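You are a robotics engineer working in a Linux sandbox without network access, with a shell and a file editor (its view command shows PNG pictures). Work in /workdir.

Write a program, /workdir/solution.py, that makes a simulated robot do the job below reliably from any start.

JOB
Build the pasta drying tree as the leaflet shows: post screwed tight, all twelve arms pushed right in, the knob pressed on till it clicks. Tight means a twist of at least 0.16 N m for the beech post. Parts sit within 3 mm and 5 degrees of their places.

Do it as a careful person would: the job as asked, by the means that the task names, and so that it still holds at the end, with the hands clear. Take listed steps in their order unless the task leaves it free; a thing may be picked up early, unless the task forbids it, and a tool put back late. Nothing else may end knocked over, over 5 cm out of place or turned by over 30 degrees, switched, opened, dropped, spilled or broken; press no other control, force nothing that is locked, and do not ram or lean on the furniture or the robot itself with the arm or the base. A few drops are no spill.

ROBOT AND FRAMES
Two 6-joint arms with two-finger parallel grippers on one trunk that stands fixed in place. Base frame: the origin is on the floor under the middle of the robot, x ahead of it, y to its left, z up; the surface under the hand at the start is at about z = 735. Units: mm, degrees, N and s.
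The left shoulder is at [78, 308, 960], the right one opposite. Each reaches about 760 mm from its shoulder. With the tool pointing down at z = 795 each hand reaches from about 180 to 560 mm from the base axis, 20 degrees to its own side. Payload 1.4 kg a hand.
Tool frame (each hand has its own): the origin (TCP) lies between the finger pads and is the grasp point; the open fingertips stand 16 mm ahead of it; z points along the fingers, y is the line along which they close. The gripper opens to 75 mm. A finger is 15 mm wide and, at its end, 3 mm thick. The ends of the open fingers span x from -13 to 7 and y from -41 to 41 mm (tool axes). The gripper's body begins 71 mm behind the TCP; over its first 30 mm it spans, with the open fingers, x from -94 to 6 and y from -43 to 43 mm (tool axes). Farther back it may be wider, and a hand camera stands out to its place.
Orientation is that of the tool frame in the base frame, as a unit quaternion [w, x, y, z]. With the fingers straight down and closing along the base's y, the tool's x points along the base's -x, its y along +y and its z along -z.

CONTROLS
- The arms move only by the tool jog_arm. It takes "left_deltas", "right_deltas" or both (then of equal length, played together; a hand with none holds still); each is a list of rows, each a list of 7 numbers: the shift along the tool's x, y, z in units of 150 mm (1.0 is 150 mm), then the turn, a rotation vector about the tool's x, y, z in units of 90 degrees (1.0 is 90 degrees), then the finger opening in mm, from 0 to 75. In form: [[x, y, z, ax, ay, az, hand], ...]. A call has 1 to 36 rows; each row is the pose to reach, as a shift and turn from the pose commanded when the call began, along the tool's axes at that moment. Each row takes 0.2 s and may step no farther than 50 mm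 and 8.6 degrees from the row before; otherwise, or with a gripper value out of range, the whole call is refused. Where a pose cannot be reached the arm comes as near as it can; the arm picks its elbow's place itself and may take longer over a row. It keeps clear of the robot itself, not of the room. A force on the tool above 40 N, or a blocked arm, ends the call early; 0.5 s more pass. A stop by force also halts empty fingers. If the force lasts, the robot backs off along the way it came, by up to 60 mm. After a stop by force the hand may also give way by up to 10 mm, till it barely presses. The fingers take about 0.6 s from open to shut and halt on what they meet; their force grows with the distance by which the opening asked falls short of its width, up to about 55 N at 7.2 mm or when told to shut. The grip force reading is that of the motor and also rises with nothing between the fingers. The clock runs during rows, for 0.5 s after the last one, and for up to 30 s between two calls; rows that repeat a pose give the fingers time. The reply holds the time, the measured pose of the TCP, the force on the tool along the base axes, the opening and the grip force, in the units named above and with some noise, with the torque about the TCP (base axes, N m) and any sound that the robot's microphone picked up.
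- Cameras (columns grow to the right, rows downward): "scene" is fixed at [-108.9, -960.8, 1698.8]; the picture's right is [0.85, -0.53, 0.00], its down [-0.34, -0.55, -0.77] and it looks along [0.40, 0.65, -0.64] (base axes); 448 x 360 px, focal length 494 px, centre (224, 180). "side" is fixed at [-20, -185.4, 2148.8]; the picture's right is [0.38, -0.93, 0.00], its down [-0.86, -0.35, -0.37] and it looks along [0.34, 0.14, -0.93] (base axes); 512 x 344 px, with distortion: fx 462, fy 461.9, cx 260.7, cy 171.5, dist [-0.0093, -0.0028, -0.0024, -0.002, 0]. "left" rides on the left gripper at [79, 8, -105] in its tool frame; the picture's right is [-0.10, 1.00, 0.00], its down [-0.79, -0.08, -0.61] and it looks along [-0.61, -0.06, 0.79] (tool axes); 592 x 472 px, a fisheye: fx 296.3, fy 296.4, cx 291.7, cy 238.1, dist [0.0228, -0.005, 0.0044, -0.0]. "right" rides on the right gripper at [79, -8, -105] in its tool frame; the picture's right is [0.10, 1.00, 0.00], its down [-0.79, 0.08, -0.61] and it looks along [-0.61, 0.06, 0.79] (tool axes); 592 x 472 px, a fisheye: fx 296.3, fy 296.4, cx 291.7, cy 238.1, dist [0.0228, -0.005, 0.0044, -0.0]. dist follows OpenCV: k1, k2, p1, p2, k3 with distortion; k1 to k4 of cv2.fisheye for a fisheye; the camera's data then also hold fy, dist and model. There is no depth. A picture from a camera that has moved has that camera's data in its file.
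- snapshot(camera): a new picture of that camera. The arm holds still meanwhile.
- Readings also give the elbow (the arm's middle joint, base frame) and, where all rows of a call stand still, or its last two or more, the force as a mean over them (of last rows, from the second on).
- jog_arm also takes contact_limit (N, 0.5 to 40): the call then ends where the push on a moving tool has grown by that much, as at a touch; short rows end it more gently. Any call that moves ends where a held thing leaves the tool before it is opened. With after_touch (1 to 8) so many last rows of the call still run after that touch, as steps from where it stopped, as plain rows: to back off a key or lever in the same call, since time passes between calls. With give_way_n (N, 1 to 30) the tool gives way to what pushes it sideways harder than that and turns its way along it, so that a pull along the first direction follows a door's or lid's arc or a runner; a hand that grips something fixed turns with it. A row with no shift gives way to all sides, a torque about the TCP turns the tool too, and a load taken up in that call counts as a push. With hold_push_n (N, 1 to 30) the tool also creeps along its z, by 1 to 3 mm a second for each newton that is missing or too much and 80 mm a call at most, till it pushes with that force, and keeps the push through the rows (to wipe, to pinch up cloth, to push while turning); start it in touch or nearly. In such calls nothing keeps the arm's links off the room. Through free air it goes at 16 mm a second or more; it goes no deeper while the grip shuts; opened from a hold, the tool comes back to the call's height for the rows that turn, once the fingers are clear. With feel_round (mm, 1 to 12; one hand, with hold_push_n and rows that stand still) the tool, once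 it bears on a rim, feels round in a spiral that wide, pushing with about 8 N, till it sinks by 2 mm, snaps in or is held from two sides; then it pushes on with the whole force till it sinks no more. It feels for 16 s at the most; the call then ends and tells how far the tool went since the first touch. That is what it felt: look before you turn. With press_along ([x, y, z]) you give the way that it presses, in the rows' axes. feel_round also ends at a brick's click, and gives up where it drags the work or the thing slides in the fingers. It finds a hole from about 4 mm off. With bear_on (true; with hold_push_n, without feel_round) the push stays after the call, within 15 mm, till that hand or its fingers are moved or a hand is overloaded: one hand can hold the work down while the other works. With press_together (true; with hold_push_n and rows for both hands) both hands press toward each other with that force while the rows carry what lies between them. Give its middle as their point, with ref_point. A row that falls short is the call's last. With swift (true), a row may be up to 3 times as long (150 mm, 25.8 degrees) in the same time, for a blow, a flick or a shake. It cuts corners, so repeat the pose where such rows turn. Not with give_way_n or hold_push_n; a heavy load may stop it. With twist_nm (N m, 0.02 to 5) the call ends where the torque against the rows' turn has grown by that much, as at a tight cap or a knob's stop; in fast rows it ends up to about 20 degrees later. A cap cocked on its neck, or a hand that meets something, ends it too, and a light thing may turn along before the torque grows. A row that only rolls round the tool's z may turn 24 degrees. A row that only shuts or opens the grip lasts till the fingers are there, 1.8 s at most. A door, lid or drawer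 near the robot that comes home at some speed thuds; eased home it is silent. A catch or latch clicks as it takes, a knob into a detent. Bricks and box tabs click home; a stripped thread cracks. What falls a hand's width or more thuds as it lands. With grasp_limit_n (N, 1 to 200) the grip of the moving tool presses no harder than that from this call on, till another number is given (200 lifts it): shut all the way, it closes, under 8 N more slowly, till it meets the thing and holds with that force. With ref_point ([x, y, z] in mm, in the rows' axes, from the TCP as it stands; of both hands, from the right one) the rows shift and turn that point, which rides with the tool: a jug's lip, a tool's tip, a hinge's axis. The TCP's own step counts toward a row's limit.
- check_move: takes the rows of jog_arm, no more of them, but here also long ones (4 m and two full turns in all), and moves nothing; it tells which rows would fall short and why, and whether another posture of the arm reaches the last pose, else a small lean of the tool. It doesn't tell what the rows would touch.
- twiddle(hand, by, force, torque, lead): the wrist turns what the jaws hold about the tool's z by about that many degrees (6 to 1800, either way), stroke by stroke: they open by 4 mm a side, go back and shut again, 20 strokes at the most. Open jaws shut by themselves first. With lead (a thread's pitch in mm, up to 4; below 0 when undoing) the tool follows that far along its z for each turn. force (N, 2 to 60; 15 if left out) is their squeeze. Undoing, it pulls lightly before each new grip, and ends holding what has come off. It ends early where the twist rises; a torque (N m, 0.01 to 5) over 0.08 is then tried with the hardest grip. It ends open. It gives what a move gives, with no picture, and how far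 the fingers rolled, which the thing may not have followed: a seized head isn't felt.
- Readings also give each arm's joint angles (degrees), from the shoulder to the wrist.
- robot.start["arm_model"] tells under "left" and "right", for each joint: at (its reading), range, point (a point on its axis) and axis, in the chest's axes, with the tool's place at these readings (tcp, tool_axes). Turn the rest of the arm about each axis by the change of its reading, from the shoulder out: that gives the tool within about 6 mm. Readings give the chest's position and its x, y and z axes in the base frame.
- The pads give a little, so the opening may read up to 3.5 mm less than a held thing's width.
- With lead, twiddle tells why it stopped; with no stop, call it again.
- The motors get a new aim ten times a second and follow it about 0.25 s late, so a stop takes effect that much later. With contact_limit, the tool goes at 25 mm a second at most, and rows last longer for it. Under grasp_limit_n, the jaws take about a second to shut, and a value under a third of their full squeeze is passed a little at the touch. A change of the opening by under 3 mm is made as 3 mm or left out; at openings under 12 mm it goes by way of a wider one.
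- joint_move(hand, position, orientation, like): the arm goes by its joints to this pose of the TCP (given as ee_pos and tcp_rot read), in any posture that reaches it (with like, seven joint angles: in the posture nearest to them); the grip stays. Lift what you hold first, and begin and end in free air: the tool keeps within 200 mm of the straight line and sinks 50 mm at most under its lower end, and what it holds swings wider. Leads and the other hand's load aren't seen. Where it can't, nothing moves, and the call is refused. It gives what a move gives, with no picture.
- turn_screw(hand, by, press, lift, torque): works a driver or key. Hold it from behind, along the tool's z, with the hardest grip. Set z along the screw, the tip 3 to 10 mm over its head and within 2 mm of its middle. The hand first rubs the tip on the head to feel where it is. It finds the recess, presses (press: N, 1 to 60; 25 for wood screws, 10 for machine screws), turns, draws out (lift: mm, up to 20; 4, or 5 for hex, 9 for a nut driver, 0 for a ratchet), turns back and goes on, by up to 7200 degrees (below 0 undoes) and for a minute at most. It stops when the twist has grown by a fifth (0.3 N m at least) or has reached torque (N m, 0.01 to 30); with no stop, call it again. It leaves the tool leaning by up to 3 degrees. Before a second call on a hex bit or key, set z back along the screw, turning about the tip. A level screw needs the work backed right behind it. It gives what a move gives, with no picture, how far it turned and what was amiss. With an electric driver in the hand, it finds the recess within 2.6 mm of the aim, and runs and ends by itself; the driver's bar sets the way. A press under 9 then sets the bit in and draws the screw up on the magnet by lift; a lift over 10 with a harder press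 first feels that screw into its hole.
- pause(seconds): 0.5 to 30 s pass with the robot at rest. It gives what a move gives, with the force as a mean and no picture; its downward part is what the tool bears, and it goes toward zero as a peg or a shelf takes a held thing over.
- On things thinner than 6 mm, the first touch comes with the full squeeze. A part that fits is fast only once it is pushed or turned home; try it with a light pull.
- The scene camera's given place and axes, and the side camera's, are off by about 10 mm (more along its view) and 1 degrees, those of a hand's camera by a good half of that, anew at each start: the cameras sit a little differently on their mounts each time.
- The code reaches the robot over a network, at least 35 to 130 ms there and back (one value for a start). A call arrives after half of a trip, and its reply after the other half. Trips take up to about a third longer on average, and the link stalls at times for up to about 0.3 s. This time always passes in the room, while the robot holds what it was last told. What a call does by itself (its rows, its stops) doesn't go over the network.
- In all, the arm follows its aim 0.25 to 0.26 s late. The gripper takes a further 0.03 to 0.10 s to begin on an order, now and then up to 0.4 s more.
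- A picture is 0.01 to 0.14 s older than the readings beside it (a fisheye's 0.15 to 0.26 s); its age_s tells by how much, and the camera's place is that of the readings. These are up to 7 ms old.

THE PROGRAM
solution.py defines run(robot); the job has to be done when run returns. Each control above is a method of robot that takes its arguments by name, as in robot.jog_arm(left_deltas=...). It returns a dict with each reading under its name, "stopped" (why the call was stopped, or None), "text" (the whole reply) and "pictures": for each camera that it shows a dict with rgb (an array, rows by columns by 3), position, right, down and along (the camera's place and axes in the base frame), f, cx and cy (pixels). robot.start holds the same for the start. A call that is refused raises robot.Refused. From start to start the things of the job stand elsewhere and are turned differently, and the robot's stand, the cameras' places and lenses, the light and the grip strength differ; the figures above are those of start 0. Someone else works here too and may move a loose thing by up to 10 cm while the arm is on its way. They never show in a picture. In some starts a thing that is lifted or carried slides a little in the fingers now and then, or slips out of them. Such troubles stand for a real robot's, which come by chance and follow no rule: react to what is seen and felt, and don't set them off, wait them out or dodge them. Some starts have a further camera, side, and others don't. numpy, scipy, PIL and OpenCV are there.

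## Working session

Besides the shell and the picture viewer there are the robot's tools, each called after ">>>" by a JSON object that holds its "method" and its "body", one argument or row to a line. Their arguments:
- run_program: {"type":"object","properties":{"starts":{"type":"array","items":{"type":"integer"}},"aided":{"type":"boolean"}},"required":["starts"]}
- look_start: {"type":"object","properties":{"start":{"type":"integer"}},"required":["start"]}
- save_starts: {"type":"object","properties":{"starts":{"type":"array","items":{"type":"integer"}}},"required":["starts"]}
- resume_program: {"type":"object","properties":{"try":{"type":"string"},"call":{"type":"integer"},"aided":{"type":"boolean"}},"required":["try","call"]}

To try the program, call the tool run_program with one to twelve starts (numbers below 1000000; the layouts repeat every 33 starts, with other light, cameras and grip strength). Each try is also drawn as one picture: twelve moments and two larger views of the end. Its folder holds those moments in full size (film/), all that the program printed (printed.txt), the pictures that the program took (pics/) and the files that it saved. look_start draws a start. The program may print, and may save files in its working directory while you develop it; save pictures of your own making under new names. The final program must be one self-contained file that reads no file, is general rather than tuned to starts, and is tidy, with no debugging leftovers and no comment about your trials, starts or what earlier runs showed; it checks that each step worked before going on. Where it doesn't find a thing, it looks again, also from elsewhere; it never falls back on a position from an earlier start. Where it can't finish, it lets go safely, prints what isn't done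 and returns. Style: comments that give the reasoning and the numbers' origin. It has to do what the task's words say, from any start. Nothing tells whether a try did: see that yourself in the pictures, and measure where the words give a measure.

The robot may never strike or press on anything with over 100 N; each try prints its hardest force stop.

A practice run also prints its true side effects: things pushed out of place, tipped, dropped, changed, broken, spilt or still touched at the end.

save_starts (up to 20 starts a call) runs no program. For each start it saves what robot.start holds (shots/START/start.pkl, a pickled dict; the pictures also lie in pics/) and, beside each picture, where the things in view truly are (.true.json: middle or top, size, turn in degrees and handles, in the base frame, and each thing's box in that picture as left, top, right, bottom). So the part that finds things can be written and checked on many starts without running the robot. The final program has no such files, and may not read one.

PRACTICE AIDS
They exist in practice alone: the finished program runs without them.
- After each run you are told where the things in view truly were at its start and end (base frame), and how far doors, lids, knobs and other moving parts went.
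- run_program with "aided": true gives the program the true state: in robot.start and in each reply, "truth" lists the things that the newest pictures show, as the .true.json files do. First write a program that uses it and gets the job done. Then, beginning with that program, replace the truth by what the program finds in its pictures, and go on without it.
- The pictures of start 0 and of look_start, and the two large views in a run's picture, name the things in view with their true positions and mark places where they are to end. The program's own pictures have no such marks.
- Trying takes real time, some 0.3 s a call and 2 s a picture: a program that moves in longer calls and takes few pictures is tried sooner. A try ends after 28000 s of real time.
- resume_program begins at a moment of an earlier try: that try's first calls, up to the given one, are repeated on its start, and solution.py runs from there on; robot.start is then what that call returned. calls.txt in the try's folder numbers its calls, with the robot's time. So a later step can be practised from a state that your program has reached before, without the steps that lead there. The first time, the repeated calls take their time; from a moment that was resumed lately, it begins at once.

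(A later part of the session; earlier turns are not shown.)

>>> {"method": "run_program", "body": {
  "starts": [6,5,3,14,9,8],
  "aided": true
}}

```text
start 6: the program ran to its end; ended at 24 s after 16 calls; force stops 0; side effects: none; picture: runs/011_start6/film.png
truly, at the start (base frame, mm): marble foot middle [386.0, 37.0, 752.0], turned 96.0 degrees; dowel arm middle [533.0, 473.0, 757.0], turned -16.0 degrees; dowel arm middle [522.0, 437.0, 757.0], turned -16.0 degrees; dowel arm middle [511.0, 400.0, 757.0], turned -16.0 degrees; dowel arm middle [501.0, 364.0, 757.0], turned -16.0 degrees; dowel arm middle [490.0, 327.0, 757.0], turned -16.0 degrees; dowel arm middle [479.0, 291.0, 757.0], turned -16.0 degrees; dowel arm middle [483.0, -222.0, 757.0], turned -34.0 degrees; dowel arm middle [461.0, -253.0, 757.0], turned -34.0 degrees; dowel arm middle [440.0, -284.0, 757.0], turned -34.0 degrees; dowel arm middle [418.0, -316.0, 757.0], turned -34.0 degrees; dowel arm middle [397.0, -347.0, 757.0], turned -34.0 degrees; dowel arm middle [375.0, -378.0, 757.0], turned -34.0 degrees; beech post middle [319.0, 168.0, 766.0], turned 18.0 degrees; red top knob middle [320.0, -104.0, 751.0], turned -24.0 degrees; arm holder middle [429.0, -300.0, 746.0], turned -124.0 degrees
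truly, at the end (base frame, mm): marble foot middle [386.0, 37.0, 752.0], turned 96.0 degrees; dowel arm middle [533.0, 473.0, 757.0], turned -16.0 degrees; dowel arm middle [522.0, 437.0, 757.0], turned -16.0 degrees; dowel arm middle [511.0, 400.0, 757.0], turned -16.0 degrees; dowel arm middle [501.0, 364.0, 757.0], turned -16.0 degrees; dowel arm middle [490.0, 327.0, 757.0], turned -16.0 degrees; dowel arm middle [479.0, 291.0, 757.0], turned -16.0 degrees; dowel arm middle [483.0, -222.0, 757.0], turned -34.0 degrees; dowel arm middle [461.0, -253.0, 757.0], turned -34.0 degrees; dowel arm middle [440.0, -284.0, 757.0], turned -34.0 degrees; dowel arm middle [418.0, -316.0, 757.0], turned -34.0 degrees; dowel arm middle [397.0, -347.0, 757.0], turned -34.0 degrees; dowel arm middle [375.0, -378.0, 757.0], turned -34.0 degrees; beech post middle [319.0, 168.0, 766.0], turned 18.0 degrees; red top knob middle [320.0, -104.0, 751.0], turned -24.0 degrees; arm holder middle [429.0, -300.0, 746.0], turned -124.0 degrees
 ~~~~~~~~~^^^^^^^^^^^^^
  File "solution.py", line 1327, in move
    self.take({arm: (thing, grasp)})
    ~~~~~~~~~^^^^^^^^^^^^^^^^^^^^^^^
  File "solution.py", line 1271, in take
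    self.travel(goals, min(75, max(thing.width for thing, _ in picks.values()) + SPARE))
    ~~~~~~~~~~~^^^^^^^^^^^^^^^^^^^^^^^^^^^^^^^^^^^^^^^^^^^^^^^^^^^^^^^^^^^^^^^^^^^^^^^^^
  File "solution.py", line 1091, in travel
    raise Mishap("an arm was stopped on its way")
<run_path>.Mishap: an arm was stopped on its way

start 5: the program ran to its end; ended at 23 s after 15 calls; force stops 0; side effects: none; picture: runs/011_start5/film.png
truly, at the start (base frame, mm): marble foot middle [428.0, 3.0, 752.0], turned 0.0 degrees; dowel arm middle [599.0, 465.0, 757.0], turned -13.0 degrees; dowel arm middle [590.0, 428.0, 757.0], turned -13.0 degrees; dowel arm middle [582.0, 391.0, 757.0], turned -13.0 degrees; dowel arm middle [573.0, 354.0, 757.0], turned -13.0 degrees; dowel arm middle [564.0, 317.0, 757.0], turned -13.0 degrees; dowel arm middle [555.0, 280.0, 757.0], turned -13.0 degrees; dowel arm middle [329.0, -178.0, 757.0], turned 17.0 degrees; dowel arm middle [340.0, -215.0, 757.0], turned 17.0 degrees; dowel arm middle [352.0, -251.0, 757.0], turned 17.0 degrees; dowel arm middle [363.0, -287.0, 757.0], turned 17.0 degrees; dowel arm middle [374.0, -324.0, 757.0], turned 17.0 degrees; dowel arm middle [385.0, -360.0, 757.0], turned 17.0 degrees; beech post middle [309.0, 168.0, 872.0], turned -103.0 degrees; red top knob middle [281.0, -80.0, 757.0], turned -117.0 degrees; arm holder middle [357.0, -269.0, 746.0], turned -73.0 degrees
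truly, at the end (base frame, mm): marble foot middle [428.0, 3.0, 752.0], turned 0.0 degrees; dowel arm middle [599.0, 465.0, 757.0], turned -13.0 degrees; dowel arm middle [590.0, 428.0, 757.0], turned -13.0 degrees; dowel arm middle [582.0, 391.0, 757.0], turned -13.0 degrees; dowel arm middle [573.0, 354.0, 757.0], turned -13.0 degrees; dowel arm middle [564.0, 317.0, 757.0], turned -13.0 degrees; dowel arm middle [555.0, 280.0, 757.0], turned -13.0 degrees; dowel arm middle [329.0, -178.0, 757.0], turned 17.0 degrees; dowel arm middle [340.0, -215.0, 757.0], turned 17.0 degrees; dowel arm middle [352.0, -251.0, 757.0], turned 17.0 degrees; dowel arm middle [363.0, -287.0, 757.0], turned 17.0 degrees; dowel arm middle [374.0, -324.0, 757.0], turned 17.0 degrees; dowel arm middle [385.0, -360.0, 757.0], turned 17.0 degrees; beech post middle [309.0, 168.0, 872.0], turned -103.0 degrees; red top knob middle [281.0, -80.0, 757.0], turned -117.0 degrees; arm holder middle [357.0, -269.0, 746.0], turned -73.0 degrees
inish()
    ~~~~~~~~~~^^
  File "solution.py", line 1584, in finish
    getattr(self, self.steps[0])()
    ~~~~~~~~~~~~~~~~~~~~~~~~~~~~^^
  File "solution.py", line 1393, in park_knob
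    self.move(knob, *plan)
    ~~~~~~~~~^^^^^^^^^^^^^
  File "solution.py", line 1327, in move
    self.take({arm: (thing, grasp)})
    ~~~~~~~~~^^^^^^^^^^^^^^^^^^^^^^^
  File "solution.py", line 1276, in take
    raise Mishap(f"the {thing.name} is not where it was")
<run_path>.Mishap: the knob is not where it was

start 3: the program ran to its end; ended at 30 s after 22 calls; force stops 0; side effects: pt knob is still touched; picture: runs/011_start3/film.png
truly, at the start (base frame, mm): marble foot middle [465.0, -9.0, 752.0], turned -140.0 degrees; dowel arm middle [556.0, 458.0, 757.0], turned -24.0 degrees; dowel arm middle [541.0, 423.0, 757.0], turned -24.0 degrees; dowel arm middle [525.0, 388.0, 757.0], turned -24.0 degrees; dowel arm middle [510.0, 354.0, 757.0], turned -24.0 degrees; dowel arm middle [494.0, 319.0, 757.0], turned -24.0 degrees; dowel arm middle [479.0, 284.0, 757.0], turned -24.0 degrees; dowel arm middle [346.0, -201.0, 757.0], turned -10.0 degrees; dowel arm middle [339.0, -239.0, 757.0], turned -10.0 degrees; dowel arm middle [333.0, -276.0, 757.0], turned -10.0 degrees; dowel arm middle [326.0, -313.0, 757.0], turned -10.0 degrees; dowel arm middle [320.0, -351.0, 757.0], turned -10.0 degrees; dowel arm middle [313.0, -388.0, 757.0], turned -10.0 degrees; beech post middle [336.0, 72.0, 757.0], turned 96.0 degrees; red top knob middle [259.0, -54.0, 751.0], turned -123.0 degrees; post holder middle [222.0, 207.0, 746.0], turned -98.0 degrees
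truly, at the end (base frame, mm): marble foot middle [465.0, -9.0, 752.0], turned -140.0 degrees; dowel arm middle [556.0, 458.0, 757.0], turned -24.0 degrees; dowel arm middle [541.0, 423.0, 757.0], turned -24.0 degrees; dowel arm middle [525.0, 388.0, 757.0], turned -24.0 degrees; dowel arm middle [510.0, 354.0, 757.0], turned -24.0 degrees; dowel arm middle [494.0, 319.0, 757.0], turned -24.0 degrees; dowel arm middle [479.0, 284.0, 757.0], turned -24.0 degrees; dowel arm middle [346.0, -201.0, 757.0], turned -10.0 degrees; dowel arm middle [339.0, -239.0, 757.0], turned -10.0 degrees; dowel arm middle [333.0, -276.0, 757.0], turned -10.0 degrees; dowel arm middle [326.0, -313.0, 757.0], turned -10.0 degrees; dowel arm middle [320.0, -351.0, 757.0], turned -10.0 degrees; dowel arm middle [313.0, -388.0, 757.0], turned -10.0 degrees; beech post middle [336.0, 72.0, 757.0], turned 96.0 degrees; red top knob middle [253.0, -61.0, 787.0], turned 17.0 degrees; arm holder middle [329.0, -295.0, 746.0], turned -100.0 degrees
^^^^^^^^^^^^^^^^^^^^^^^^^^^^^^^^^^^^^^^^^^^^^^^^^
  File "solution.py", line 1353, in lay_down
    self.move(thing, *plan)
    ~~~~~~~~~^^^^^^^^^^^^^^
  File "solution.py", line 1330, in move
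    self.travel({arm: arm.reading_for(shifted(target @ inv(thing.pose), 35 * Z))})
    ~~~~~~~~~~~^^^^^^^^^^^^^^^^^^^^^^^^^^^^^^^^^^^^^^^^^^^^^^^^^^^^^^^^^^^^^^^^^^^
  File "solution.py", line 1091, in travel
    raise Mishap("an arm was stopped on its way")
<run_path>.Mishap: an arm was stopped on its way

start 14: the program ran to its end; ended at 23 s after 16 calls; force stops 0; side effects: none; picture: runs/011_start14/film.png
truly, at the start (base frame, mm): marble foot middle [498.0, 97.0, 752.0], turned -5.0 degrees; dowel arm middle [404.0, 411.0, 757.0], turned -2.0 degrees; dowel arm middle [403.0, 373.0, 757.0], turned -2.0 degrees; dowel arm middle [401.0, 335.0, 757.0], turned -2.0 degrees; dowel arm middle [399.0, 297.0, 757.0], turned -2.0 degrees; dowel arm middle [398.0, 259.0, 757.0], turned -2.0 degrees; dowel arm middle [396.0, 221.0, 757.0], turned -2.0 degrees; dowel arm middle [307.0, -146.0, 757.0], turned -16.0 degrees; dowel arm middle [297.0, -182.0, 757.0], turned -16.0 degrees; dowel arm middle [286.0, -219.0, 757.0], turned -16.0 degrees; dowel arm middle [275.0, -255.0, 757.0], turned -16.0 degrees; dowel arm middle [265.0, -292.0, 757.0], turned -16.0 degrees; dowel arm middle [254.0, -328.0, 757.0], turned -16.0 degrees; beech post middle [297.0, 180.0, 757.0], turned -165.0 degrees; red top knob middle [211.0, -65.0, 751.0], turned -44.0 degrees; post holder middle [234.0, 168.0, 746.0], turned -92.0 degrees
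truly, at the end (base frame, mm): marble foot middle [498.0, 97.0, 752.0], turned -5.0 degrees; dowel arm middle [404.0, 411.0, 757.0], turned -2.0 degrees; dowel arm middle [403.0, 373.0, 757.0], turned -2.0 degrees; dowel arm middle [401.0, 335.0, 757.0], turned -2.0 degrees; dowel arm middle [399.0, 297.0, 757.0], turned -2.0 degrees; dowel arm middle [398.0, 259.0, 757.0], turned -2.0 degrees; dowel arm middle [396.0, 221.0, 757.0], turned -2.0 degrees; dowel arm middle [307.0, -146.0, 757.0], turned -16.0 degrees; dowel arm middle [297.0, -182.0, 757.0], turned -16.0 degrees; dowel arm middle [286.0, -219.0, 757.0], turned -16.0 degrees; dowel arm middle [275.0, -255.0, 757.0], turned -16.0 degrees; dowel arm middle [265.0, -292.0, 757.0], turned -16.0 degrees; dowel arm middle [254.0, -328.0, 757.0], turned -16.0 degrees; beech post middle [297.0, 180.0, 757.0], turned -165.0 degrees; red top knob middle [211.0, -65.0, 751.0], turned -44.0 degrees; post holder middle [234.0, 168.0, 746.0], turned -92.0 degrees
 ~~~~~~~~~^^^^^^^^^^^^^
  File "solution.py", line 1327, in move
    self.take({arm: (thing, grasp)})
    ~~~~~~~~~^^^^^^^^^^^^^^^^^^^^^^^
  File "solution.py", line 1271, in take
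    self.travel(goals, min(75, max(thing.width for thing, _ in picks.values()) + SPARE))
    ~~~~~~~~~~~^^^^^^^^^^^^^^^^^^^^^^^^^^^^^^^^^^^^^^^^^^^^^^^^^^^^^^^^^^^^^^^^^^^^^^^^^
  File "solution.py", line 1091, in travel
    raise Mishap("an arm was stopped on its way")
<run_path>.Mishap: an arm was stopped on its way

start 9: the program ran to its end; ended at 381 s after 124 calls; force stops 0; side effects: none; picture: runs/011_start9/film.png
truly, at the start (base frame, mm): marble foot middle [627.0, 13.0, 752.0], turned -5.0 degrees; dowel arm middle [502.0, 352.0, 757.0], turned 7.0 degrees; dowel arm middle [507.0, 314.0, 757.0], turned 7.0 degrees; dowel arm middle [512.0, 276.0, 757.0], turned 7.0 degrees; dowel arm middle [517.0, 239.0, 757.0], turned 7.0 degrees; dowel arm middle [522.0, 201.0, 757.0], turned 7.0 degrees; dowel arm middle [529.0, 164.0, 757.0], turned 7.0 degrees; dowel arm middle [485.0, -284.0, 757.0], turned -11.0 degrees; dowel arm middle [478.0, -321.0, 757.0], turned -11.0 degrees; dowel arm middle [471.0, -358.0, 757.0], turned -11.0 degrees; dowel arm middle [463.0, -395.0, 757.0], turned -11.0 degrees; dowel arm middle [456.0, -433.0, 757.0], turned -11.0 degrees; dowel arm middle [448.0, -470.0, 757.0], turned -11.0 degrees; beech post middle [461.0, 110.0, 757.0], turned 46.0 degrees; red top knob middle [397.0, -198.0, 751.0], turned 49.0 degrees; arm holder middle [467.0, -377.0, 746.0], turned -101.0 degrees
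truly, at the end (base frame, mm): marble foot middle [400.0, -19.0, 752.0], turned -91.0 degrees; dowel arm middle [502.0, 352.0, 757.0], turned 7.0 degrees; dowel arm middle [507.0, 314.0, 757.0], turned 7.0 degrees; dowel arm middle [512.0, 276.0, 757.0], turned 7.0 degrees; dowel arm middle [517.0, 239.0, 757.0], turned 7.0 degrees; dowel arm middle [522.0, 201.0, 757.0], turned 7.0 degrees; dowel arm middle [529.0, 164.0, 757.0], turned 7.0 degrees; dowel arm middle [485.0, -284.0, 757.0], turned -11.0 degrees; dowel arm middle [478.0, -321.0, 757.0], turned -11.0 degrees; dowel arm middle [471.0, -358.0, 757.0], turned -11.0 degrees; dowel arm middle [463.0, -395.0, 757.0], turned -11.0 degrees; dowel arm middle [456.0, -433.0, 757.0], turned -11.0 degrees; dowel arm middle [448.0, -470.0, 757.0], turned -11.0 degrees; beech post middle [400.0, -19.0, 884.0], turned -3.0 degrees; red top knob middle [317.0, -299.0, 757.0], turned 120.0 degrees; post holder middle [379.0, 119.0, 746.0], turned -77.0 degrees

start 8: the program ran to its end; ended at 44 s after 29 calls; force stops 0; side effects: none; picture: runs/011_start8/film.png
truly, at the start (base frame, mm): marble foot middle [281.0, 75.0, 752.0], turned 84.0 degrees; dowel arm middle [406.0, 536.0, 757.0], turned 1.0 degrees; dowel arm middle [407.0, 498.0, 757.0], turned 1.0 degrees; dowel arm middle [408.0, 460.0, 757.0], turned 1.0 degrees; dowel arm middle [409.0, 422.0, 757.0], turned 1.0 degrees; dowel arm middle [409.0, 384.0, 757.0], turned 1.0 degrees; dowel arm middle [425.0, 347.0, 757.0], turned 2.0 degrees; dowel arm middle [343.0, -149.0, 757.0], turned 16.0 degrees; dowel arm middle [353.0, -186.0, 757.0], turned 16.0 degrees; dowel arm middle [364.0, -222.0, 757.0], turned 16.0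 degrees; dowel arm middle [374.0, -259.0, 757.0], turned 16.0 degrees; dowel arm middle [385.0, -295.0, 757.0], turned 16.0 degrees; dowel arm middle [396.0, -332.0, 757.0], turned 16.0 degrees; beech post middle [322.0, 314.0, 757.0], turned 40.0 degrees; red top knob middle [399.0, -69.0, 751.0], turned 113.0 degrees; post holder middle [250.0, 283.0, 746.0], turned -89.0 degrees
truly, at the end (base frame, mm): marble foot middle [281.0, 75.0, 752.0], turned 84.0 degrees; dowel arm middle [406.0, 536.0, 757.0], turned 1.0 degrees; dowel arm middle [407.0, 498.0, 757.0], turned 1.0 degrees; dowel arm middle [408.0, 460.0, 757.0], turned 1.0 degrees; dowel arm middle [409.0, 422.0, 757.0], turned 1.0 degrees; dowel arm middle [409.0, 384.0, 757.0], turned 1.0 degrees; dowel arm middle [425.0, 347.0, 757.0], turned 2.0 degrees; dowel arm middle [343.0, -149.0, 757.0], turned 16.0 degrees; dowel arm middle [353.0, -186.0, 757.0], turned 16.0 degrees; dowel arm middle [364.0, -222.0, 757.0], turned 16.0 degrees; dowel arm middle [374.0, -259.0, 757.0], turned 16.0 degrees; dowel arm middle [385.0, -295.0, 757.0], turned 16.0 degrees; dowel arm middle [396.0, -332.0, 757.0], turned 16.0 degrees; beech post middle [322.0, 314.0, 757.0], turned 40.0 degrees; red top knob middle [238.0, -359.0, 757.0], turned -87.0 degrees; post holder middle [250.0, 283.0, 746.0], turned -89.0 degrees
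~~~~~~~~~~~~~~~~~^^
  File "solution.py", line 1471, in mount_post
    self.take({arm: (post, grasp)})
    ~~~~~~~~~^^^^^^^^^^^^^^^^^^^^^^
  File "solution.py", line 1271, in take
    self.travel(goals, min(75, max(thing.width for thing, _ in picks.values()) + SPARE))
    ~~~~~~~~~~~^^^^^^^^^^^^^^^^^^^^^^^^^^^^^^^^^^^^^^^^^^^^^^^^^^^^^^^^^^^^^^^^^^^^^^^^^
  File "solution.py", line 1091, in travel
    raise Mishap("an arm was stopped on its way")
<run_path>.Mishap: an arm was stopped on its way
```

```bash
cd /workdir; for s in 6 3 14 8; do echo == $s; grep -E "as far as" runs/011_start$s/dbg.txt | head -2 | sed 's/.*as far as the arm can//' | cut -c1-420; grep -E '^\[[0-9]+\] plan' runs/011_start$s/dbg.txt | cut -c1-150; done; echo; grep -A12 'plan knob' runs/011_start5/dbg.txt | cut -c1-170; echo; grep -vE '  see' runs/011_start9/dbg.txt | sed -n '18,200p' | cut -c1-150
```

```text
== 6
', "row 13 (row 13: the arm would meet the robot's body; short by 6.0 mm and 2.0 degrees)")]
', "row 1 (row 1: the arm would meet the robot's body; short by 10.0 mm and 4.0 degrees)")]
[12] plan knob 62.06 ('right', array([ 280., -200.,  735.]), array([ 0.6 , -0.27, -0.75]), array([-0.  , -0.73, -0.68]))
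== 3
', "row 6 (row 6: the arm would meet the robot's body; short by 1.0 mm and 5.0 degrees)")]
', "row 1 (row 1: the arm would meet the robot's body; short by 1.0 mm and 4.0 degrees)")]
[12] plan knob -inf None
[12] plan knob 78.45 ('right', array([247.44, -52.75, 750.5 ]), array([ 0.25,  0.39, -0.89]), array([ 0.37, -0.21, -0.91]))
== 14
', "row 9 (row 9: the arm would meet the robot's body; short by 8.0 mm and 1.0 degrees)")]
', "row 1 (row 1: the arm would meet the robot's body; short by 24.0 mm and 3.0 degrees)")]
[12] plan knob 51.2 ('left', array([260., 480., 735.]), array([ 0.46, -0.46, -0.75]), array([ 0.37, -0.63, -0.68]))
== 8
', "row 10 (row 10: the arm would meet the robot's body; short by 5.0 mm and 3.0 degrees)")]
', "row 2 (row 2: the arm would meet the robot's body; short by 5.0 mm and 4.0 degrees)")]
[12] plan knob 62.64 ('right', array([ 240., -360.,  735.]), array([-0.24,  0.59, -0.78]), array([ 0.  ,  0.73, -0.68]))

[12] plan knob 77.15 ('right', array([ 500., -180.,  735.]), array([ 0.51,  0.02, -0.86]), array([ 0.25,  0.43, -0.87]))
[13] play l rows=10 t=19.0 at [ 281.6  317.5 1051.1] lag [-0.7 -0.1  0.1 -0.   0.3  0.2] F [-0.3  0.2 -0.6] w 74.9   
[14] play r rows=14 t=22.5 at [248.8 -83.  817. ] lag [-0.4  1.7  0.4  0.  -0.3 -0.4] F [ 0.5 -0.2 -1.3] w 50.2   
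[15]   see r rack n=123 share=0.42 m=7 res=0.43 [ 1.21  1.48  7.03  0.64 -0.05 -0.14  0.1 ]
[15]   see r post n=58 share=0.87 m=6 res=0.16 [ 1.2   0.62  2.85  0.38 -0.05 -0.22  0.2 ]
[15] Traceback (most recent call last):
  File "solution.py", line 1627, in run
    if 'experiment' in globals(): experiment(job or Job(rec))
                                  ~~~~~~~~~~^^^^^^^^^^^^^^^^^
  File "solution.py", line 1595, in experiment
    job.finish()
    ~~~~~~~~~~^^
  File "solution.py", line 1584, in finish

[12] spot [390. -50. 735.] 24.32 214.17 8.36
[12] CHECKPOINT park_knob
[12] plan knob 69.88 ('right', array([ 320., -300.,  735.]), array([ 0.48,  0.53, -0.7 ]), array([ 0.33, -0.58, -0.74]))
[13] play l rows=10 t=18.1 at [ 280.3  315.7 1049.1] lag [-0.6  0.8  1.   0.1  0.   0.5] F [ 1.9 -0.4  1.7] w 75.0   
[14] play r rows=11 t=20.8 at [ 359.8 -238.8  793.8] lag [1.  2.4 1.1 0.4 0.1 0.2] F [ 1.6 -0.1  0.1] w 50.0   
[16] play r rows=8 t=23.1 at [ 390.3 -205.1  753.1] lag [ 1.4  0.5  0.   0.3 -0.1 -0.4] F [-0.6 -0.9  2.1] w 50.0   
[17] play r rows=2 t=24.8 at [ 391.2 -205.1  753.2] lag [ 0.5  0.5 -0.1  0.1  0.1  0.1] F [-0.9  0.   0.4] w 30.5 {'grasp_limit_n': 200}  
[18] play r rows=5 t=26.4 at [ 390.8 -205.3  796.3] lag [ 0.4  0.2  1.9  0.1 -0.2  0.1] F [-0.2  0.  -2.2] w 30.5   
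[19] TRUTH marbl[627,13,752,-5,0] beech[461,110,757,46,90] red t[397,-198,794,41,88]
[20] play r rows=11 t=29.2 at [ 318.9 -297.8  803.1] lag [ 0.2 -0.3  1.2 -0.8  0.   0.8] F [ 0.6 -0.5  0.7] w 30.2   
[21] play r rows=9 t=31.6 at [ 318.1 -298.3  769.1] lag [ 1.1 -0.   1.2 -0.7 -0.4  0.6] F [0.  0.3 1. ] w 29.9   
[22] play r rows=9 t=34.2 at [ 298.2 -265.1  814. ] lag [-0.1  1.4 -0.2  0.6  0.1 -0.3] F [ 0.5 -0.4 -0.8] w 49.9   
[23] TRUTH marbl[627,13,752,-5,0] beech[461,110,757,46,90] red t[317,-299,757,120,0]
[23] CHECKPOINT mount_post
[23] post plan 45.84 ('left', (140, 5.0, 110))
[24] play r rows=12 t=37.5 at [ 281.7 -319.4 1050.4] lag [ 0.2  0.8  1.2  0.3  0.1 -0.5] F [ 0.5 -0.3 -1.6] w 49.9   
[25] play l rows=9 t=39.9 at [468.5  89.5 818. ] lag [ 0.8 -0.5  0.4  0.2 -0.2 -0.4] F [-3.4  3.2  1. ] w 62.0   
[27] play l rows=6 t=41.8 at [469.6  98.9 761.6] lag [ 2.1  1.1 -1.2  0.3  0.  -0.1] F [-4.5  1.9  1. ] w 62.0   
[28] play l rows=3 t=42.9 at [473.7  99.5 760. ] lag [ 0.1  1.7 -0.8  0.2  0.2 -0. ] F [-5.7  3.1  0.5] w 62.0   
[29] play l rows=2 t=44.1 at [473.8  99.5 759.5] lag [-0.   1.7 -0.3  0.3  0.2 -0. ] F [ 0.7 -2.   2.7] w 43.5 {'grasp_limit_n': 200}  
[30] play l rows=5 t=45.6 at [474.8  98.  802.8] lag [-1.2  2.9  5.9  0.4  0.5  0. ] F [-0.8 -0.6 -4.5] w 43.5   
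[31] TRUTH marbl[627,13,752,-5,0] beech[463,110,799,46,90] red t[317,-299,757,120,0]
[32] play l rows=14 t=49.1 at [395.2 395.2 940.2] lag [ 2.1  1.5  7.2 -0.5 -2.5  0.6] F [ 1.3 -0.8 -3.7] w 43.5   
[33] play r rows=11 t=51.9 at [585.8   1.4 821.9] lag [-1.3  0.6 -0.8  0.2 -0.2 -0.1] F [0.  0.2 1.2] w 25.9   
[34] TRUTH marbl[627,13,752,-5,0] beech[397,398,925,127,3] red t[317,-299,757,120,0]
[35] play r rows=9 t=54.4 at [623.   13.6 778.1] lag [-1.6 -1.4 -2.9 -0.4  0.3  0.2] F [-6.8 -2.8  1.1] w 25.9   
[36] play r rows=2 t=55.3 at [622.2  12.6 776.1] lag [-2.3 -1.9 -3.7 -0.7  0.6  0.1] F [-4.  -1.9  1.8] w 25.9   
[37] play r rows=2 t=56.5 at [623.   11.9 776.6] lag [-3.1 -1.2 -4.3 -0.4  0.7  0.5] F [1.4 1.1 2.8] w 7.0 {'grasp_limit_n': 200}  
[38] play r rows=36 t=64.3 at [478.6 -28.1 775. ] lag [-28.4 -10.1 -15.   -3.    6.5   1.3] F [9.  2.8 0.4] w 7.2   
[39] play r rows=16 t=68.0 at [387.8 -53.1 776.8] lag [-2.6  1.8 -0.2  0.   0.5  0.5] F [ 2.8 -0.9 -0.5] w 7.0   
[40] play r rows=8 t=70.4 at [350.1 -62.1 821.3] lag [-0.4 -0.5  0.9 -0.1  0.1 -0.4] F [ 2.1  1.1 -1.3] w 40.0   
[41] TRUTH marbl[400,-51,752,-1,0] beech[396,398,926,127,2] red t[317,-299,757,120,0]
[42] play r rows=11 t=73.2 at [ 282.6 -319.1 1050.1] lag [-0.7  0.4  1.4  0.4  0.1  0.4] F [ 1.   1.  -0.6] w 40.0   
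[43] play l rows=10 t=75.8 at [395.8 -50.3 931.4] lag [ 0.7 -1.1  3.5 -1.1 -0.9  0.6] F [-0.3 -2.2 -2.2] w 43.5   
[44] TRUTH marbl[400,-51,752,-1,0] beech[397,-50,916,87,1] red t[317,-299,757,120,0]
[45] play r rows=9 t=78.3 at [ 424.5 -139.1  854.8] lag [-0.4  1.4 -1.1  0.3 -0.2  0.4] F [-3.5  0.2 -0.3] w 75.0   
[46] post off [  3.61   0.77 -11.96  -0.19  -0.04  -0.  ]
[47] play l rows=5 t=79.9 at [397.2 -52.  919.7] lag [ 2.2 -0.6  3.4 -1.4 -0.9  0.6] F [-0.8 -0.9 -0.9] w 43.5   
[48] play r rows=3 t=81.1 at [ 424.9 -139.   854.3] lag [-0.8  1.3 -0.7  0.1 -0.1  0.3] F [0.8 0.2 0.2] w 75.0   
[49] TRUTH marbl[400,-51,752,-1,0] beech[400,-48,905,87,1] red t[317,-299,757,120,0]
[49] post off [ 0.54 -4.59 -2.71 -0.82 -0.14 -0.  ]
[50] play l rows=2 t=82.2 at [398.3 -54.2 915.9] lag [ 1.4 -1.   4.7 -1.5 -0.8  0.5] F [-1.2  2.5 -1.4] w 43.5   
[51] TRUTH marbl[400,-51,752,-1,0] beech[401,-50,901,87,1] red t[317,-299,757,120,0]
[51] post off [-1.03 -1.25  1.27 -0.32  0.08  0.  ]
[52] play l rows=2 t=83.3 at [398.3 -54.4 915.6] lag [ 0.6 -1.1  6.3 -1.4 -0.8  0.4] F [ 0.  -0.4 -3. ] w 43.5   
[53] TRUTH marbl[400,-51,752,-1,0] beech[401,-51,901,87,0] red t[317,-299,757,120,0]
[53] post off [-1.01  0.05  1.48  0.09  0.07 -0.  ]
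[54] play r rows=5 t=84.9 at [ 433.2 -170.   878. ] lag [ 0.1 -1.  -1.4 -0.2 -0.2  0.3] F [-2.5  1.1  0.1] w 75.0   
[55] play r rows=9 t=87.3 at [ 283.6 -317.9 1050.3] lag [-1.6 -0.9  1.3 -0.   0.3 -0.8] F [ 1.3 -0.3  1.3] w 75.0   
[56] play l rows=36 t=95.2 at [388.7 -50.8 904.3] lag [ 3.1  5.6 -8.9  1.3  1.9  1.7] F [-1.5 -1.8  5.1] w 43.5   
[57] play l rows=13 t=98.3 at [391.2 -46.7 906.2] lag [ 5.7  2.1 -2.5  0.9  0.9  2. ] F [-5.9  1.1  1.3] w 43.5   
[58] play l rows=5 t=99.9 at [390.7 -47.1 907.9] lag [ 3.9 -2.8 13.1 -1.9 -3.2 -0.6] F [-2.7  1.9 -5. ] w 43.5   
[58] rise 1.69
[59] play l rows=2 t=100.9 at [389.9 -46.7 906.6] lag [ 1.3  0.  -0.4  0.1  0.4  0.7] F [-0.8 -0.6 -0.3] w 43.5   
[59] CHECKPOINT screw_post
[60] play l rows=25 t=106.5 at [389.7 -51.3 853.5] lag [-0.2 -0.4 -0.2  0.2 -0.1  0.3] F [-1.3  2.9  1.7] w 70.5   
[61] TRUTH marbl[386,-49,752,-14,0] beech[386,-49,892,-25,0] red t[317,-299,757,120,0]
[61] holes 0.0 [0.]
[61] stroke 0 behind 0.0 0.05 0.0 0.68 [388.71 -52.19 766.67]
[62] play l rows=29 t=114.5 at [387.1 -48.3 850.8] lag [ 2.3 -0.2  1.2  0.2  0.1  0.3] F [-6.1  1.8  0.7] w 43.7 {'grasp_limit_n': 20.0}  
[62] twist [-0.06 -0.37  0.07] 16.3
[63] play l rows=21 t=119.3 at [385.4 -52.8 852.5] lag [-0.4 -0.  -0.4  0.3 -0.2  0.5] F [ 0.1  1.4 -0.1] w 69.7   
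[64] TRUTH marbl[384,-50,752,-16,0] beech[384,-50,891,-135,0] red t[317,-299,757,120,0]
[64] holes 0.03 [0.03]
[64] stroke 1 behind -8.0 0.01 0.03 0.57 [385.82 -52.68 765.85]
[65] play l rows=29 t=127.5 at [385.3 -48.6 849.5] lag [ 1.2 -0.4  1.7 -0.3  0.1  0. ] F [-6.4  3.9  1.1] w 43.8 {'grasp_limit_n': 20.0}  
[65] twist [ 0.   -0.39  0.11] 16.3
[66] play l rows=21 t=132.3 at [383.  -53.5 851.4] lag [-0.9  0.2 -0.2  0.1 -0.2  0.4] F [-0.2  2.6  1. ] w 69.8   
[67] TRUTH marbl[382,-50,752,-18,0] beech[382,-50,890,115,0] red t[317,-299,757,120,0]
[67] holes 0.0 [0.]
[67] stroke 2 behind 0.0 -0.14 0.0 0.67 [384.52 -52.7  764.74]
[68] play l rows=29 t=140.4 at [382.5 -48.4 848.2] lag [ 2.7 -0.6  2.  -0.3 -0.1  0.4] F [-2.7  2.7 -0.3] w 43.7 {'grasp_limit_n': 20.0}  
[68] twist [-0.12 -0.32  0.02] 16.7
[69] play l rows=21 t=145.2 at [381.  -53.4 850.3] lag [-0.2  0.1 -0.2 -0.  -0.4  0.2] F [0.  2.4 1.6] w 69.7   
[70] TRUTH marbl[379,-50,752,-20,0] beech[379,-50,890,4,0] red t[317,-299,757,120,0]
[70] holes 0.0 [0.]
[70] stroke 3 behind 0.0 -0.29 0.0 0.58 [381.29 -52.87 763.83]
[71] play l rows=29 t=153.9 at [379.9 -49.9 848.7] lag [ 2.   0.7  0.5 -0.3 -0.1  0.2] F [-4.3  1.9 -0.2] w 43.5 {'grasp_limit_n': 20.0}  
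[71] twist [-0.12 -0.17  0.05] 16.3
[72] play l rows=21 t=158.7 at [378.3 -53.8 849.4] lag [-0.7  0.2 -0.2  0.5 -0.2  0.3] F [0.3 3.2 0.5] w 69.5   
[73] TRUTH marbl[377,-50,752,-21,0] beech[377,-50,889,-106,0] red t[317,-299,757,120,0]
[73] holes 0.0 [0.]
[73] stroke 4 behind -12.0 -11.83 0.0 0.57 [380.51 -53.83 763.05]
[74] play l rows=29 t=166.7 at [379.8 -49.7 846.9] lag [ 1.4 -0.4  1.5 -0.2  0.2 -0.1] F [-2.9  4.8  1.6] w 43.5 {'grasp_limit_n': 20.0}  
[74] twist [-0.08 -0.28 -0.02] 16.2
[75] play l rows=21 t=171.5 at [377.2 -54.5 848.3] lag [-0.4  0.   0.2  0.4 -0.2  0.2] F [-0.8  2.7  0.7] w 70.4   
[76] TRUTH marbl[377,-50,752,-21,0] beech[377,-50,888,144,0] red t[317,-299,757,120,0]
[76] holes 0.0 [0.]
[76] stroke 5 behind -72.0 -71.88 0.0 0.6 [379.69 -53.04 762.02]
[77] play l rows=30 t=179.8 at [379.3 -48.5 845.2] lag [ 1.1 -0.8  2.2 -0.1  0.1  0.1] F [-4.8  3.2  0.6] w 43.5 {'grasp_limit_n': 20.0}  
[77] twist [-0.12 -0.38  0.08] 15.9
[78] play l rows=21 t=184.5 at [376.3 -54.4 848.4] lag [-0.3  0.7 -1.   0.3 -0.1  0.3] F [-0.1 -0.7  0.9] w 70.4   
[79] TRUTH marbl[375,-50,752,-23,0] beech[375,-50,887,34,0] red t[317,-299,757,120,0]
[79] holes 0.0 [0.]
[79] stroke 6 behind -68.0 -68.33 0.0 0.56 [377.28 -52.87 761.32]
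[80] play l rows=30 t=192.8 at [377.4 -48.7 845.8] lag [ 0.5 -0.5  0.9 -0.2  0.3 -0.2] F [-3.6  3.2  0.3] w 43.5 {'grasp_limit_n': 20.0}  
[80] twist [-0.06 -0.21  0.01] 16.1
[81] play l rows=21 t=197.6 at [374.2 -54.3 847.1] lag [-0.6  0.8 -0.4  0.3 -0.   0.6] F [0.3 3.4 0.8] w 69.5   
[82] TRUTH marbl[374,-51,752,-24,0] beech[374,-51,886,-75,0] red t[317,-299,757,120,0]
[82] holes 0.0 [0.]
[82] stroke 7 behind -84.0 -83.99 0.0 0.52 [376.41 -53.51 760.42]
[83] play l rows=30 t=205.9 at [376.2 -49.5 845.3] lag [ 0.9 -0.3  0.5  0.1  0.1  0. ] F [-4.7  4.5  1.6] w 43.5 {'grasp_limit_n': 20.0}  
[83] twist [-0.04 -0.32  0.04] 15.9
[84] play l rows=21 t=210.7 at [373.  -53.9 846.2] lag [-0.3 -0.3 -0.4  0.2 -0.3  0.4] F [0.8 2.4 1.5] w 69.5   
[85] TRUTH marbl[373,-51,752,-25,0] beech[373,-51,885,176,0] red t[317,-299,757,120,0]
[85] holes 0.0 [0.]
[85] stroke 8 behind -72.0 -72.02 0.0 0.58 [375.73 -53.55 759.35]
[86] play l rows=30 t=219.5 at [374.5 -50.2 843.5] lag [ 1.9  0.3  1.2 -0.4 -0.1  0.2] F [-4.8 -0.1  0.3] w 43.5 {'grasp_limit_n': 20.0}  
[86] twist [ 0.03 -0.25  0.24] 15.6
[87] play l rows=21 t=224.3 at [372.2 -54.2 845.8] lag [-0.2  0.  -1.1  0.4 -0.1  0.2] F [-0.2  3.1  0.4] w 70.4   
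[88] TRUTH marbl[370,-50,752,-27,0] beech[370,-50,884,71,0] red t[317,-299,757,120,0]
[88] holes 0.0 [0.]
[88] stroke 9 behind -52.0 -52.0 0.0 0.44 [375.73 -53.55 758.43]
[89] play l rows=30 t=232.6 at [385.2 -50.3 843.7] lag [-8.9  0.5  0.1 -0.8  1.5 -2.2] F [ 1.6  0.  -0.5] w 42.9 {'grasp_limit_n': 20.0}  
[89] twist [-0.39  0.25  0.13] 17.4
[90] play l rows=21 t=237.3 at [372.1 -54.1 843.8] lag [-0.1 -0.1  0.   0.1 -0.3  0.1] F [0.3 2.7 1.1] w 69.8   
[91] TRUTH marbl[385,-41,752,-74,0] beech[385,-41,884,14,0] red t[317,-299,757,120,0]
[91] holes 0.17 [0.17]
[91] stroke 10 behind 44.0 43.81 0.17 0.58 [387.9  -44.64 757.31]
[92] play l rows=29 t=245.5 at [394.2 -41.4 841.8] lag [-5.6  0.5  0.9 -0.6  1.  -1.8] F [ 1.5 -3.   0. ] w 42.7 {'grasp_limit_n': 20.0}  
[92] twist [-0.55  0.26  0.27] 16.3
[93] play l rows=20 t=250.1 at [384.  -45.6 843.6] lag [ 0.2  0.3 -1.   0.2  0.   0.1] F [-0.1  2.4  1.4] w 69.7   
[94] TRUTH marbl[394,-32,752,-116,0] beech[394,-32,884,-28,0] red t[317,-299,757,120,0]
[94] holes 0.0 [0.]
[94] stroke 11 behind -56.0 -62.34 0.0 0.5 [395.27 -36.59 757.15]
[95] play l rows=29 t=259.0 at [396.9 -33.3 842.4] lag [-1.   0.4  0.1 -0.1  0.3 -0.4] F [0.4 0.1 0.3] w 42.5 {'grasp_limit_n': 20.0}  
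[95] twist [-0.06 -0.03  0.17] 16.2
[96] play l rows=21 t=263.8 at [391.9 -37.6 843. ] lag [-0.4  0.3 -0.5  0.2 -0.1  0.3] F [0.8 0.9 0.2] w 70.5   
[97] TRUTH marbl[397,-22,752,-145,0] beech[397,-22,884,-57,0] red t[317,-299,757,120,0]
[97] holes 0.05 [0.05]
[97] stroke 12 behind -52.0 -55.99 0.05 0.5 [397.85 -27.57 756.51]
[98] play l rows=30 t=272.1 at [396.4 -25.7 841.6] lag [ 2.1  1.8  0.3 -0.2 -0.3  0.1] F [-5.9 -2.2  0. ] w 42.9 {'grasp_limit_n': 20.0}  
[98] twist [ 0.05 -0.2   0.33] 15.4
[99] play l rows=21 t=276.9 at [394.5 -27.5 841.9] lag [-0.4 -0.7  0.   0.  -0.2  0.2] F [-0.6  2.2  0.5] w 69.8   
[100] TRUTH marbl[394,-19,752,-155,0] beech[394,-19,884,-66,0] red t[317,-299,757,120,0]
[100] holes 0.02 [0.02]
[100] stroke 13 behind -44.0 -44.0 0.02 0.45 [397.85 -27.57 755.6 ]
[101] play l rows=30 t=285.3 at [406.  -24.2 840.9] lag [-7.5  0.3  0.1 -0.8  1.3 -1.6] F [-1.   0.5  0.2] w 42.9 {'grasp_limit_n': 20.0}  
[101] twist [-0.52  0.15  0.33] 17.6
[102] play l rows=21 t=290.1 at [394.8 -28.2 841.9] lag [-0.7 -0.  -0.9 -0.  -0.2  0.3] F [0.5 2.6 1. ] w 69.8   
[103] TRUTH marbl[406,-14,752,166,0] beech[406,-14,884,-106,0] red t[317,-299,757,120,0]
[103] holes 0.39 [0.39]
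[103] stroke 14 behind -84.0 -84.0 0.39 0.49 [397.85 -27.57 754.68]
[104] play l rows=30 t=298.4 at [405.2 -23.6 839.9] lag [-6.7 -0.3  0.2 -0.9  0.7 -2.1] F [-0.3 -0.5 -0.2] w 43.7 {'grasp_limit_n': 20.0}  
[104] twist [-0.06  0.13  0.54] 17.4
[105] play l rows=20 t=302.9 at [394.5 -28.4 840.9] lag [-0.4  0.2 -0.8  0.  -0.2  0.2] F [-0.3  2.7  0.8] w 69.7   
[106] TRUTH marbl[403,-31,752,134,0] beech[403,-31,884,-137,0] red t[317,-299,757,120,0]
[106] holes 0.0 [0.]
[106] stroke 15 behind 0.0 -0.05 0.0 0.62 [404.41 -34.86 753.76]
[107] play l rows=29 t=311.0 at [410.3 -31.5 840.1] lag [-5.2  0.4 -1.  -0.2  1.  -1.2] F [-2.5  1.2  1.4] w 42.6 {'grasp_limit_n': 20.0}  
[107] twist [-0.02  0.06  0.31] 16.7
[108] play l rows=20 t=315.6 at [400.6 -35.6 840.2] lag [ 0.   0.  -1.   0.1 -0.1  0.2] F [-0.7  2.4  0.9] w 69.6   
[109] TRUTH marbl[411,-21,752,94,0] beech[411,-21,884,-178,0] red t[317,-299,757,120,0]
[109] holes 0.26 [0.26]
[109] stroke 16 behind -8.0 16.16 0.26 0.52 [410.42 -25.85 753.3 ]
[110] play l rows=29 t=324.1 at [411.4 -23.2 839. ] lag [-0.3  1.1 -0.3  0.1  0.1 -0.2] F [ 3.5 -0.4  0.2] w 42.6 {'grasp_limit_n': 20.0}  
[110] twist [ 0.12  0.18 -0.12] 16.3
[111] play l rows=21 t=328.9 at [406.6 -26.7 839.3] lag [ 0.1  0.2 -0.6  0.  -0.1  0.2] F [0.1 3.  0.6] w 69.5   
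[112] TRUTH marbl[411,-13,752,65,0] beech[411,-13,884,154,0] red t[317,-299,757,120,0]
[112] holes 0.06 [0.06]
[112] stroke 17 behind -48.0 -48.0 0.06 0.45 [410.42 -25.85 752.39]
[113] play l rows=29 t=337.3 at [411.6 -22.6 838.4] lag [-0.6  0.5 -0.6 -0.1  0.2 -0.3] F [-5.2  2.2  1.3] w 42.5 {'grasp_limit_n': 20.0}  
[113] twist [-0.34 -0.31  0.34] 16.4
[114] play l rows=21 t=342.0 at [407.  -26.2 838.3] lag [-0.3 -0.3 -0.5  0.1 -0.4  0.1] F [0.5 1.5 0.8] w 69.5   
[115] TRUTH marbl[411,-12,752,60,0] beech[411,-12,884,148,0] red t[317,-299,757,120,0]
[115] holes 0.04 [0.04]
[115] stroke 18 behind -68.0 -57.67 0.04 0.5 [410.98 -18.05 753.28]
[116] play l rows=30 t=350.8 at [406.6 -14.9 839.7] lag [ 5.   0.6 -1.1  0.3 -0.7  0.7] F [-3.6  3.3  2.8] w 42.4 {'grasp_limit_n': 20.0}  
[116] twist [ 0.16 -0.5   0.22] 15.7
[117] play l rows=21 t=355.6 at [407.3 -18.5 839.6] lag [-0.  -0.2 -0.9  0.1 -0.1  0.4] F [-0.5  2.5  1.1] w 70.4   
[118] TRUTH marbl[405,-5,752,40,0] beech[405,-5,884,128,0] red t[317,-299,757,120,0]
[118] holes 0.0 [0.]
[118] stroke 19 behind 0.0 -0.07 0.0 0.82 [405.47 -10.87 752.37]
[119] play l rows=30 t=363.9 at [413.1  -8.  838.8] lag [-6.9  0.8 -1.1 -0.4  1.4 -1.3] F [ 0.  -1.3  0.8] w 42.9 {'grasp_limit_n': 20.0}  
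[119] twist [-0.12  0.18  0.27] 17.1
[120] play l rows=21 t=368.7 at [401.6 -11.8 838.5] lag [ 0.2  0.2 -0.7  0.1 -0.1  0.3] F [-0.1  1.4  0.2] w 69.8   
[121] TRUTH marbl[413,3,752,-5,0] beech[413,3,884,83,0] red t[317,-299,757,120,0]
[121] holes 0.46 [0.46]
[121] stroke 20 behind 36.0 36.0 0.46 0.44 [405.47 -10.87 751.45]
[121] CHECKPOINT tight
[122] play l rows=30 t=375.8 at [405.4 -10.8 838.8] lag [ 0.8  3.6 -1.9  0.2  0.5 -0.1] F [-4.  -6.2  0.1] w 43.1 {'grasp_limit_n': 200}  
[122] twist [0.04 0.14 0.17] 51.6
[123] play l rows=21 t=380.6 at [401.8 -11.4 837.4] lag [-0.1 -0.2 -0.5  0.2  0.1  0.3] F [-0.4  2.2  1.4] w 70.1   
```

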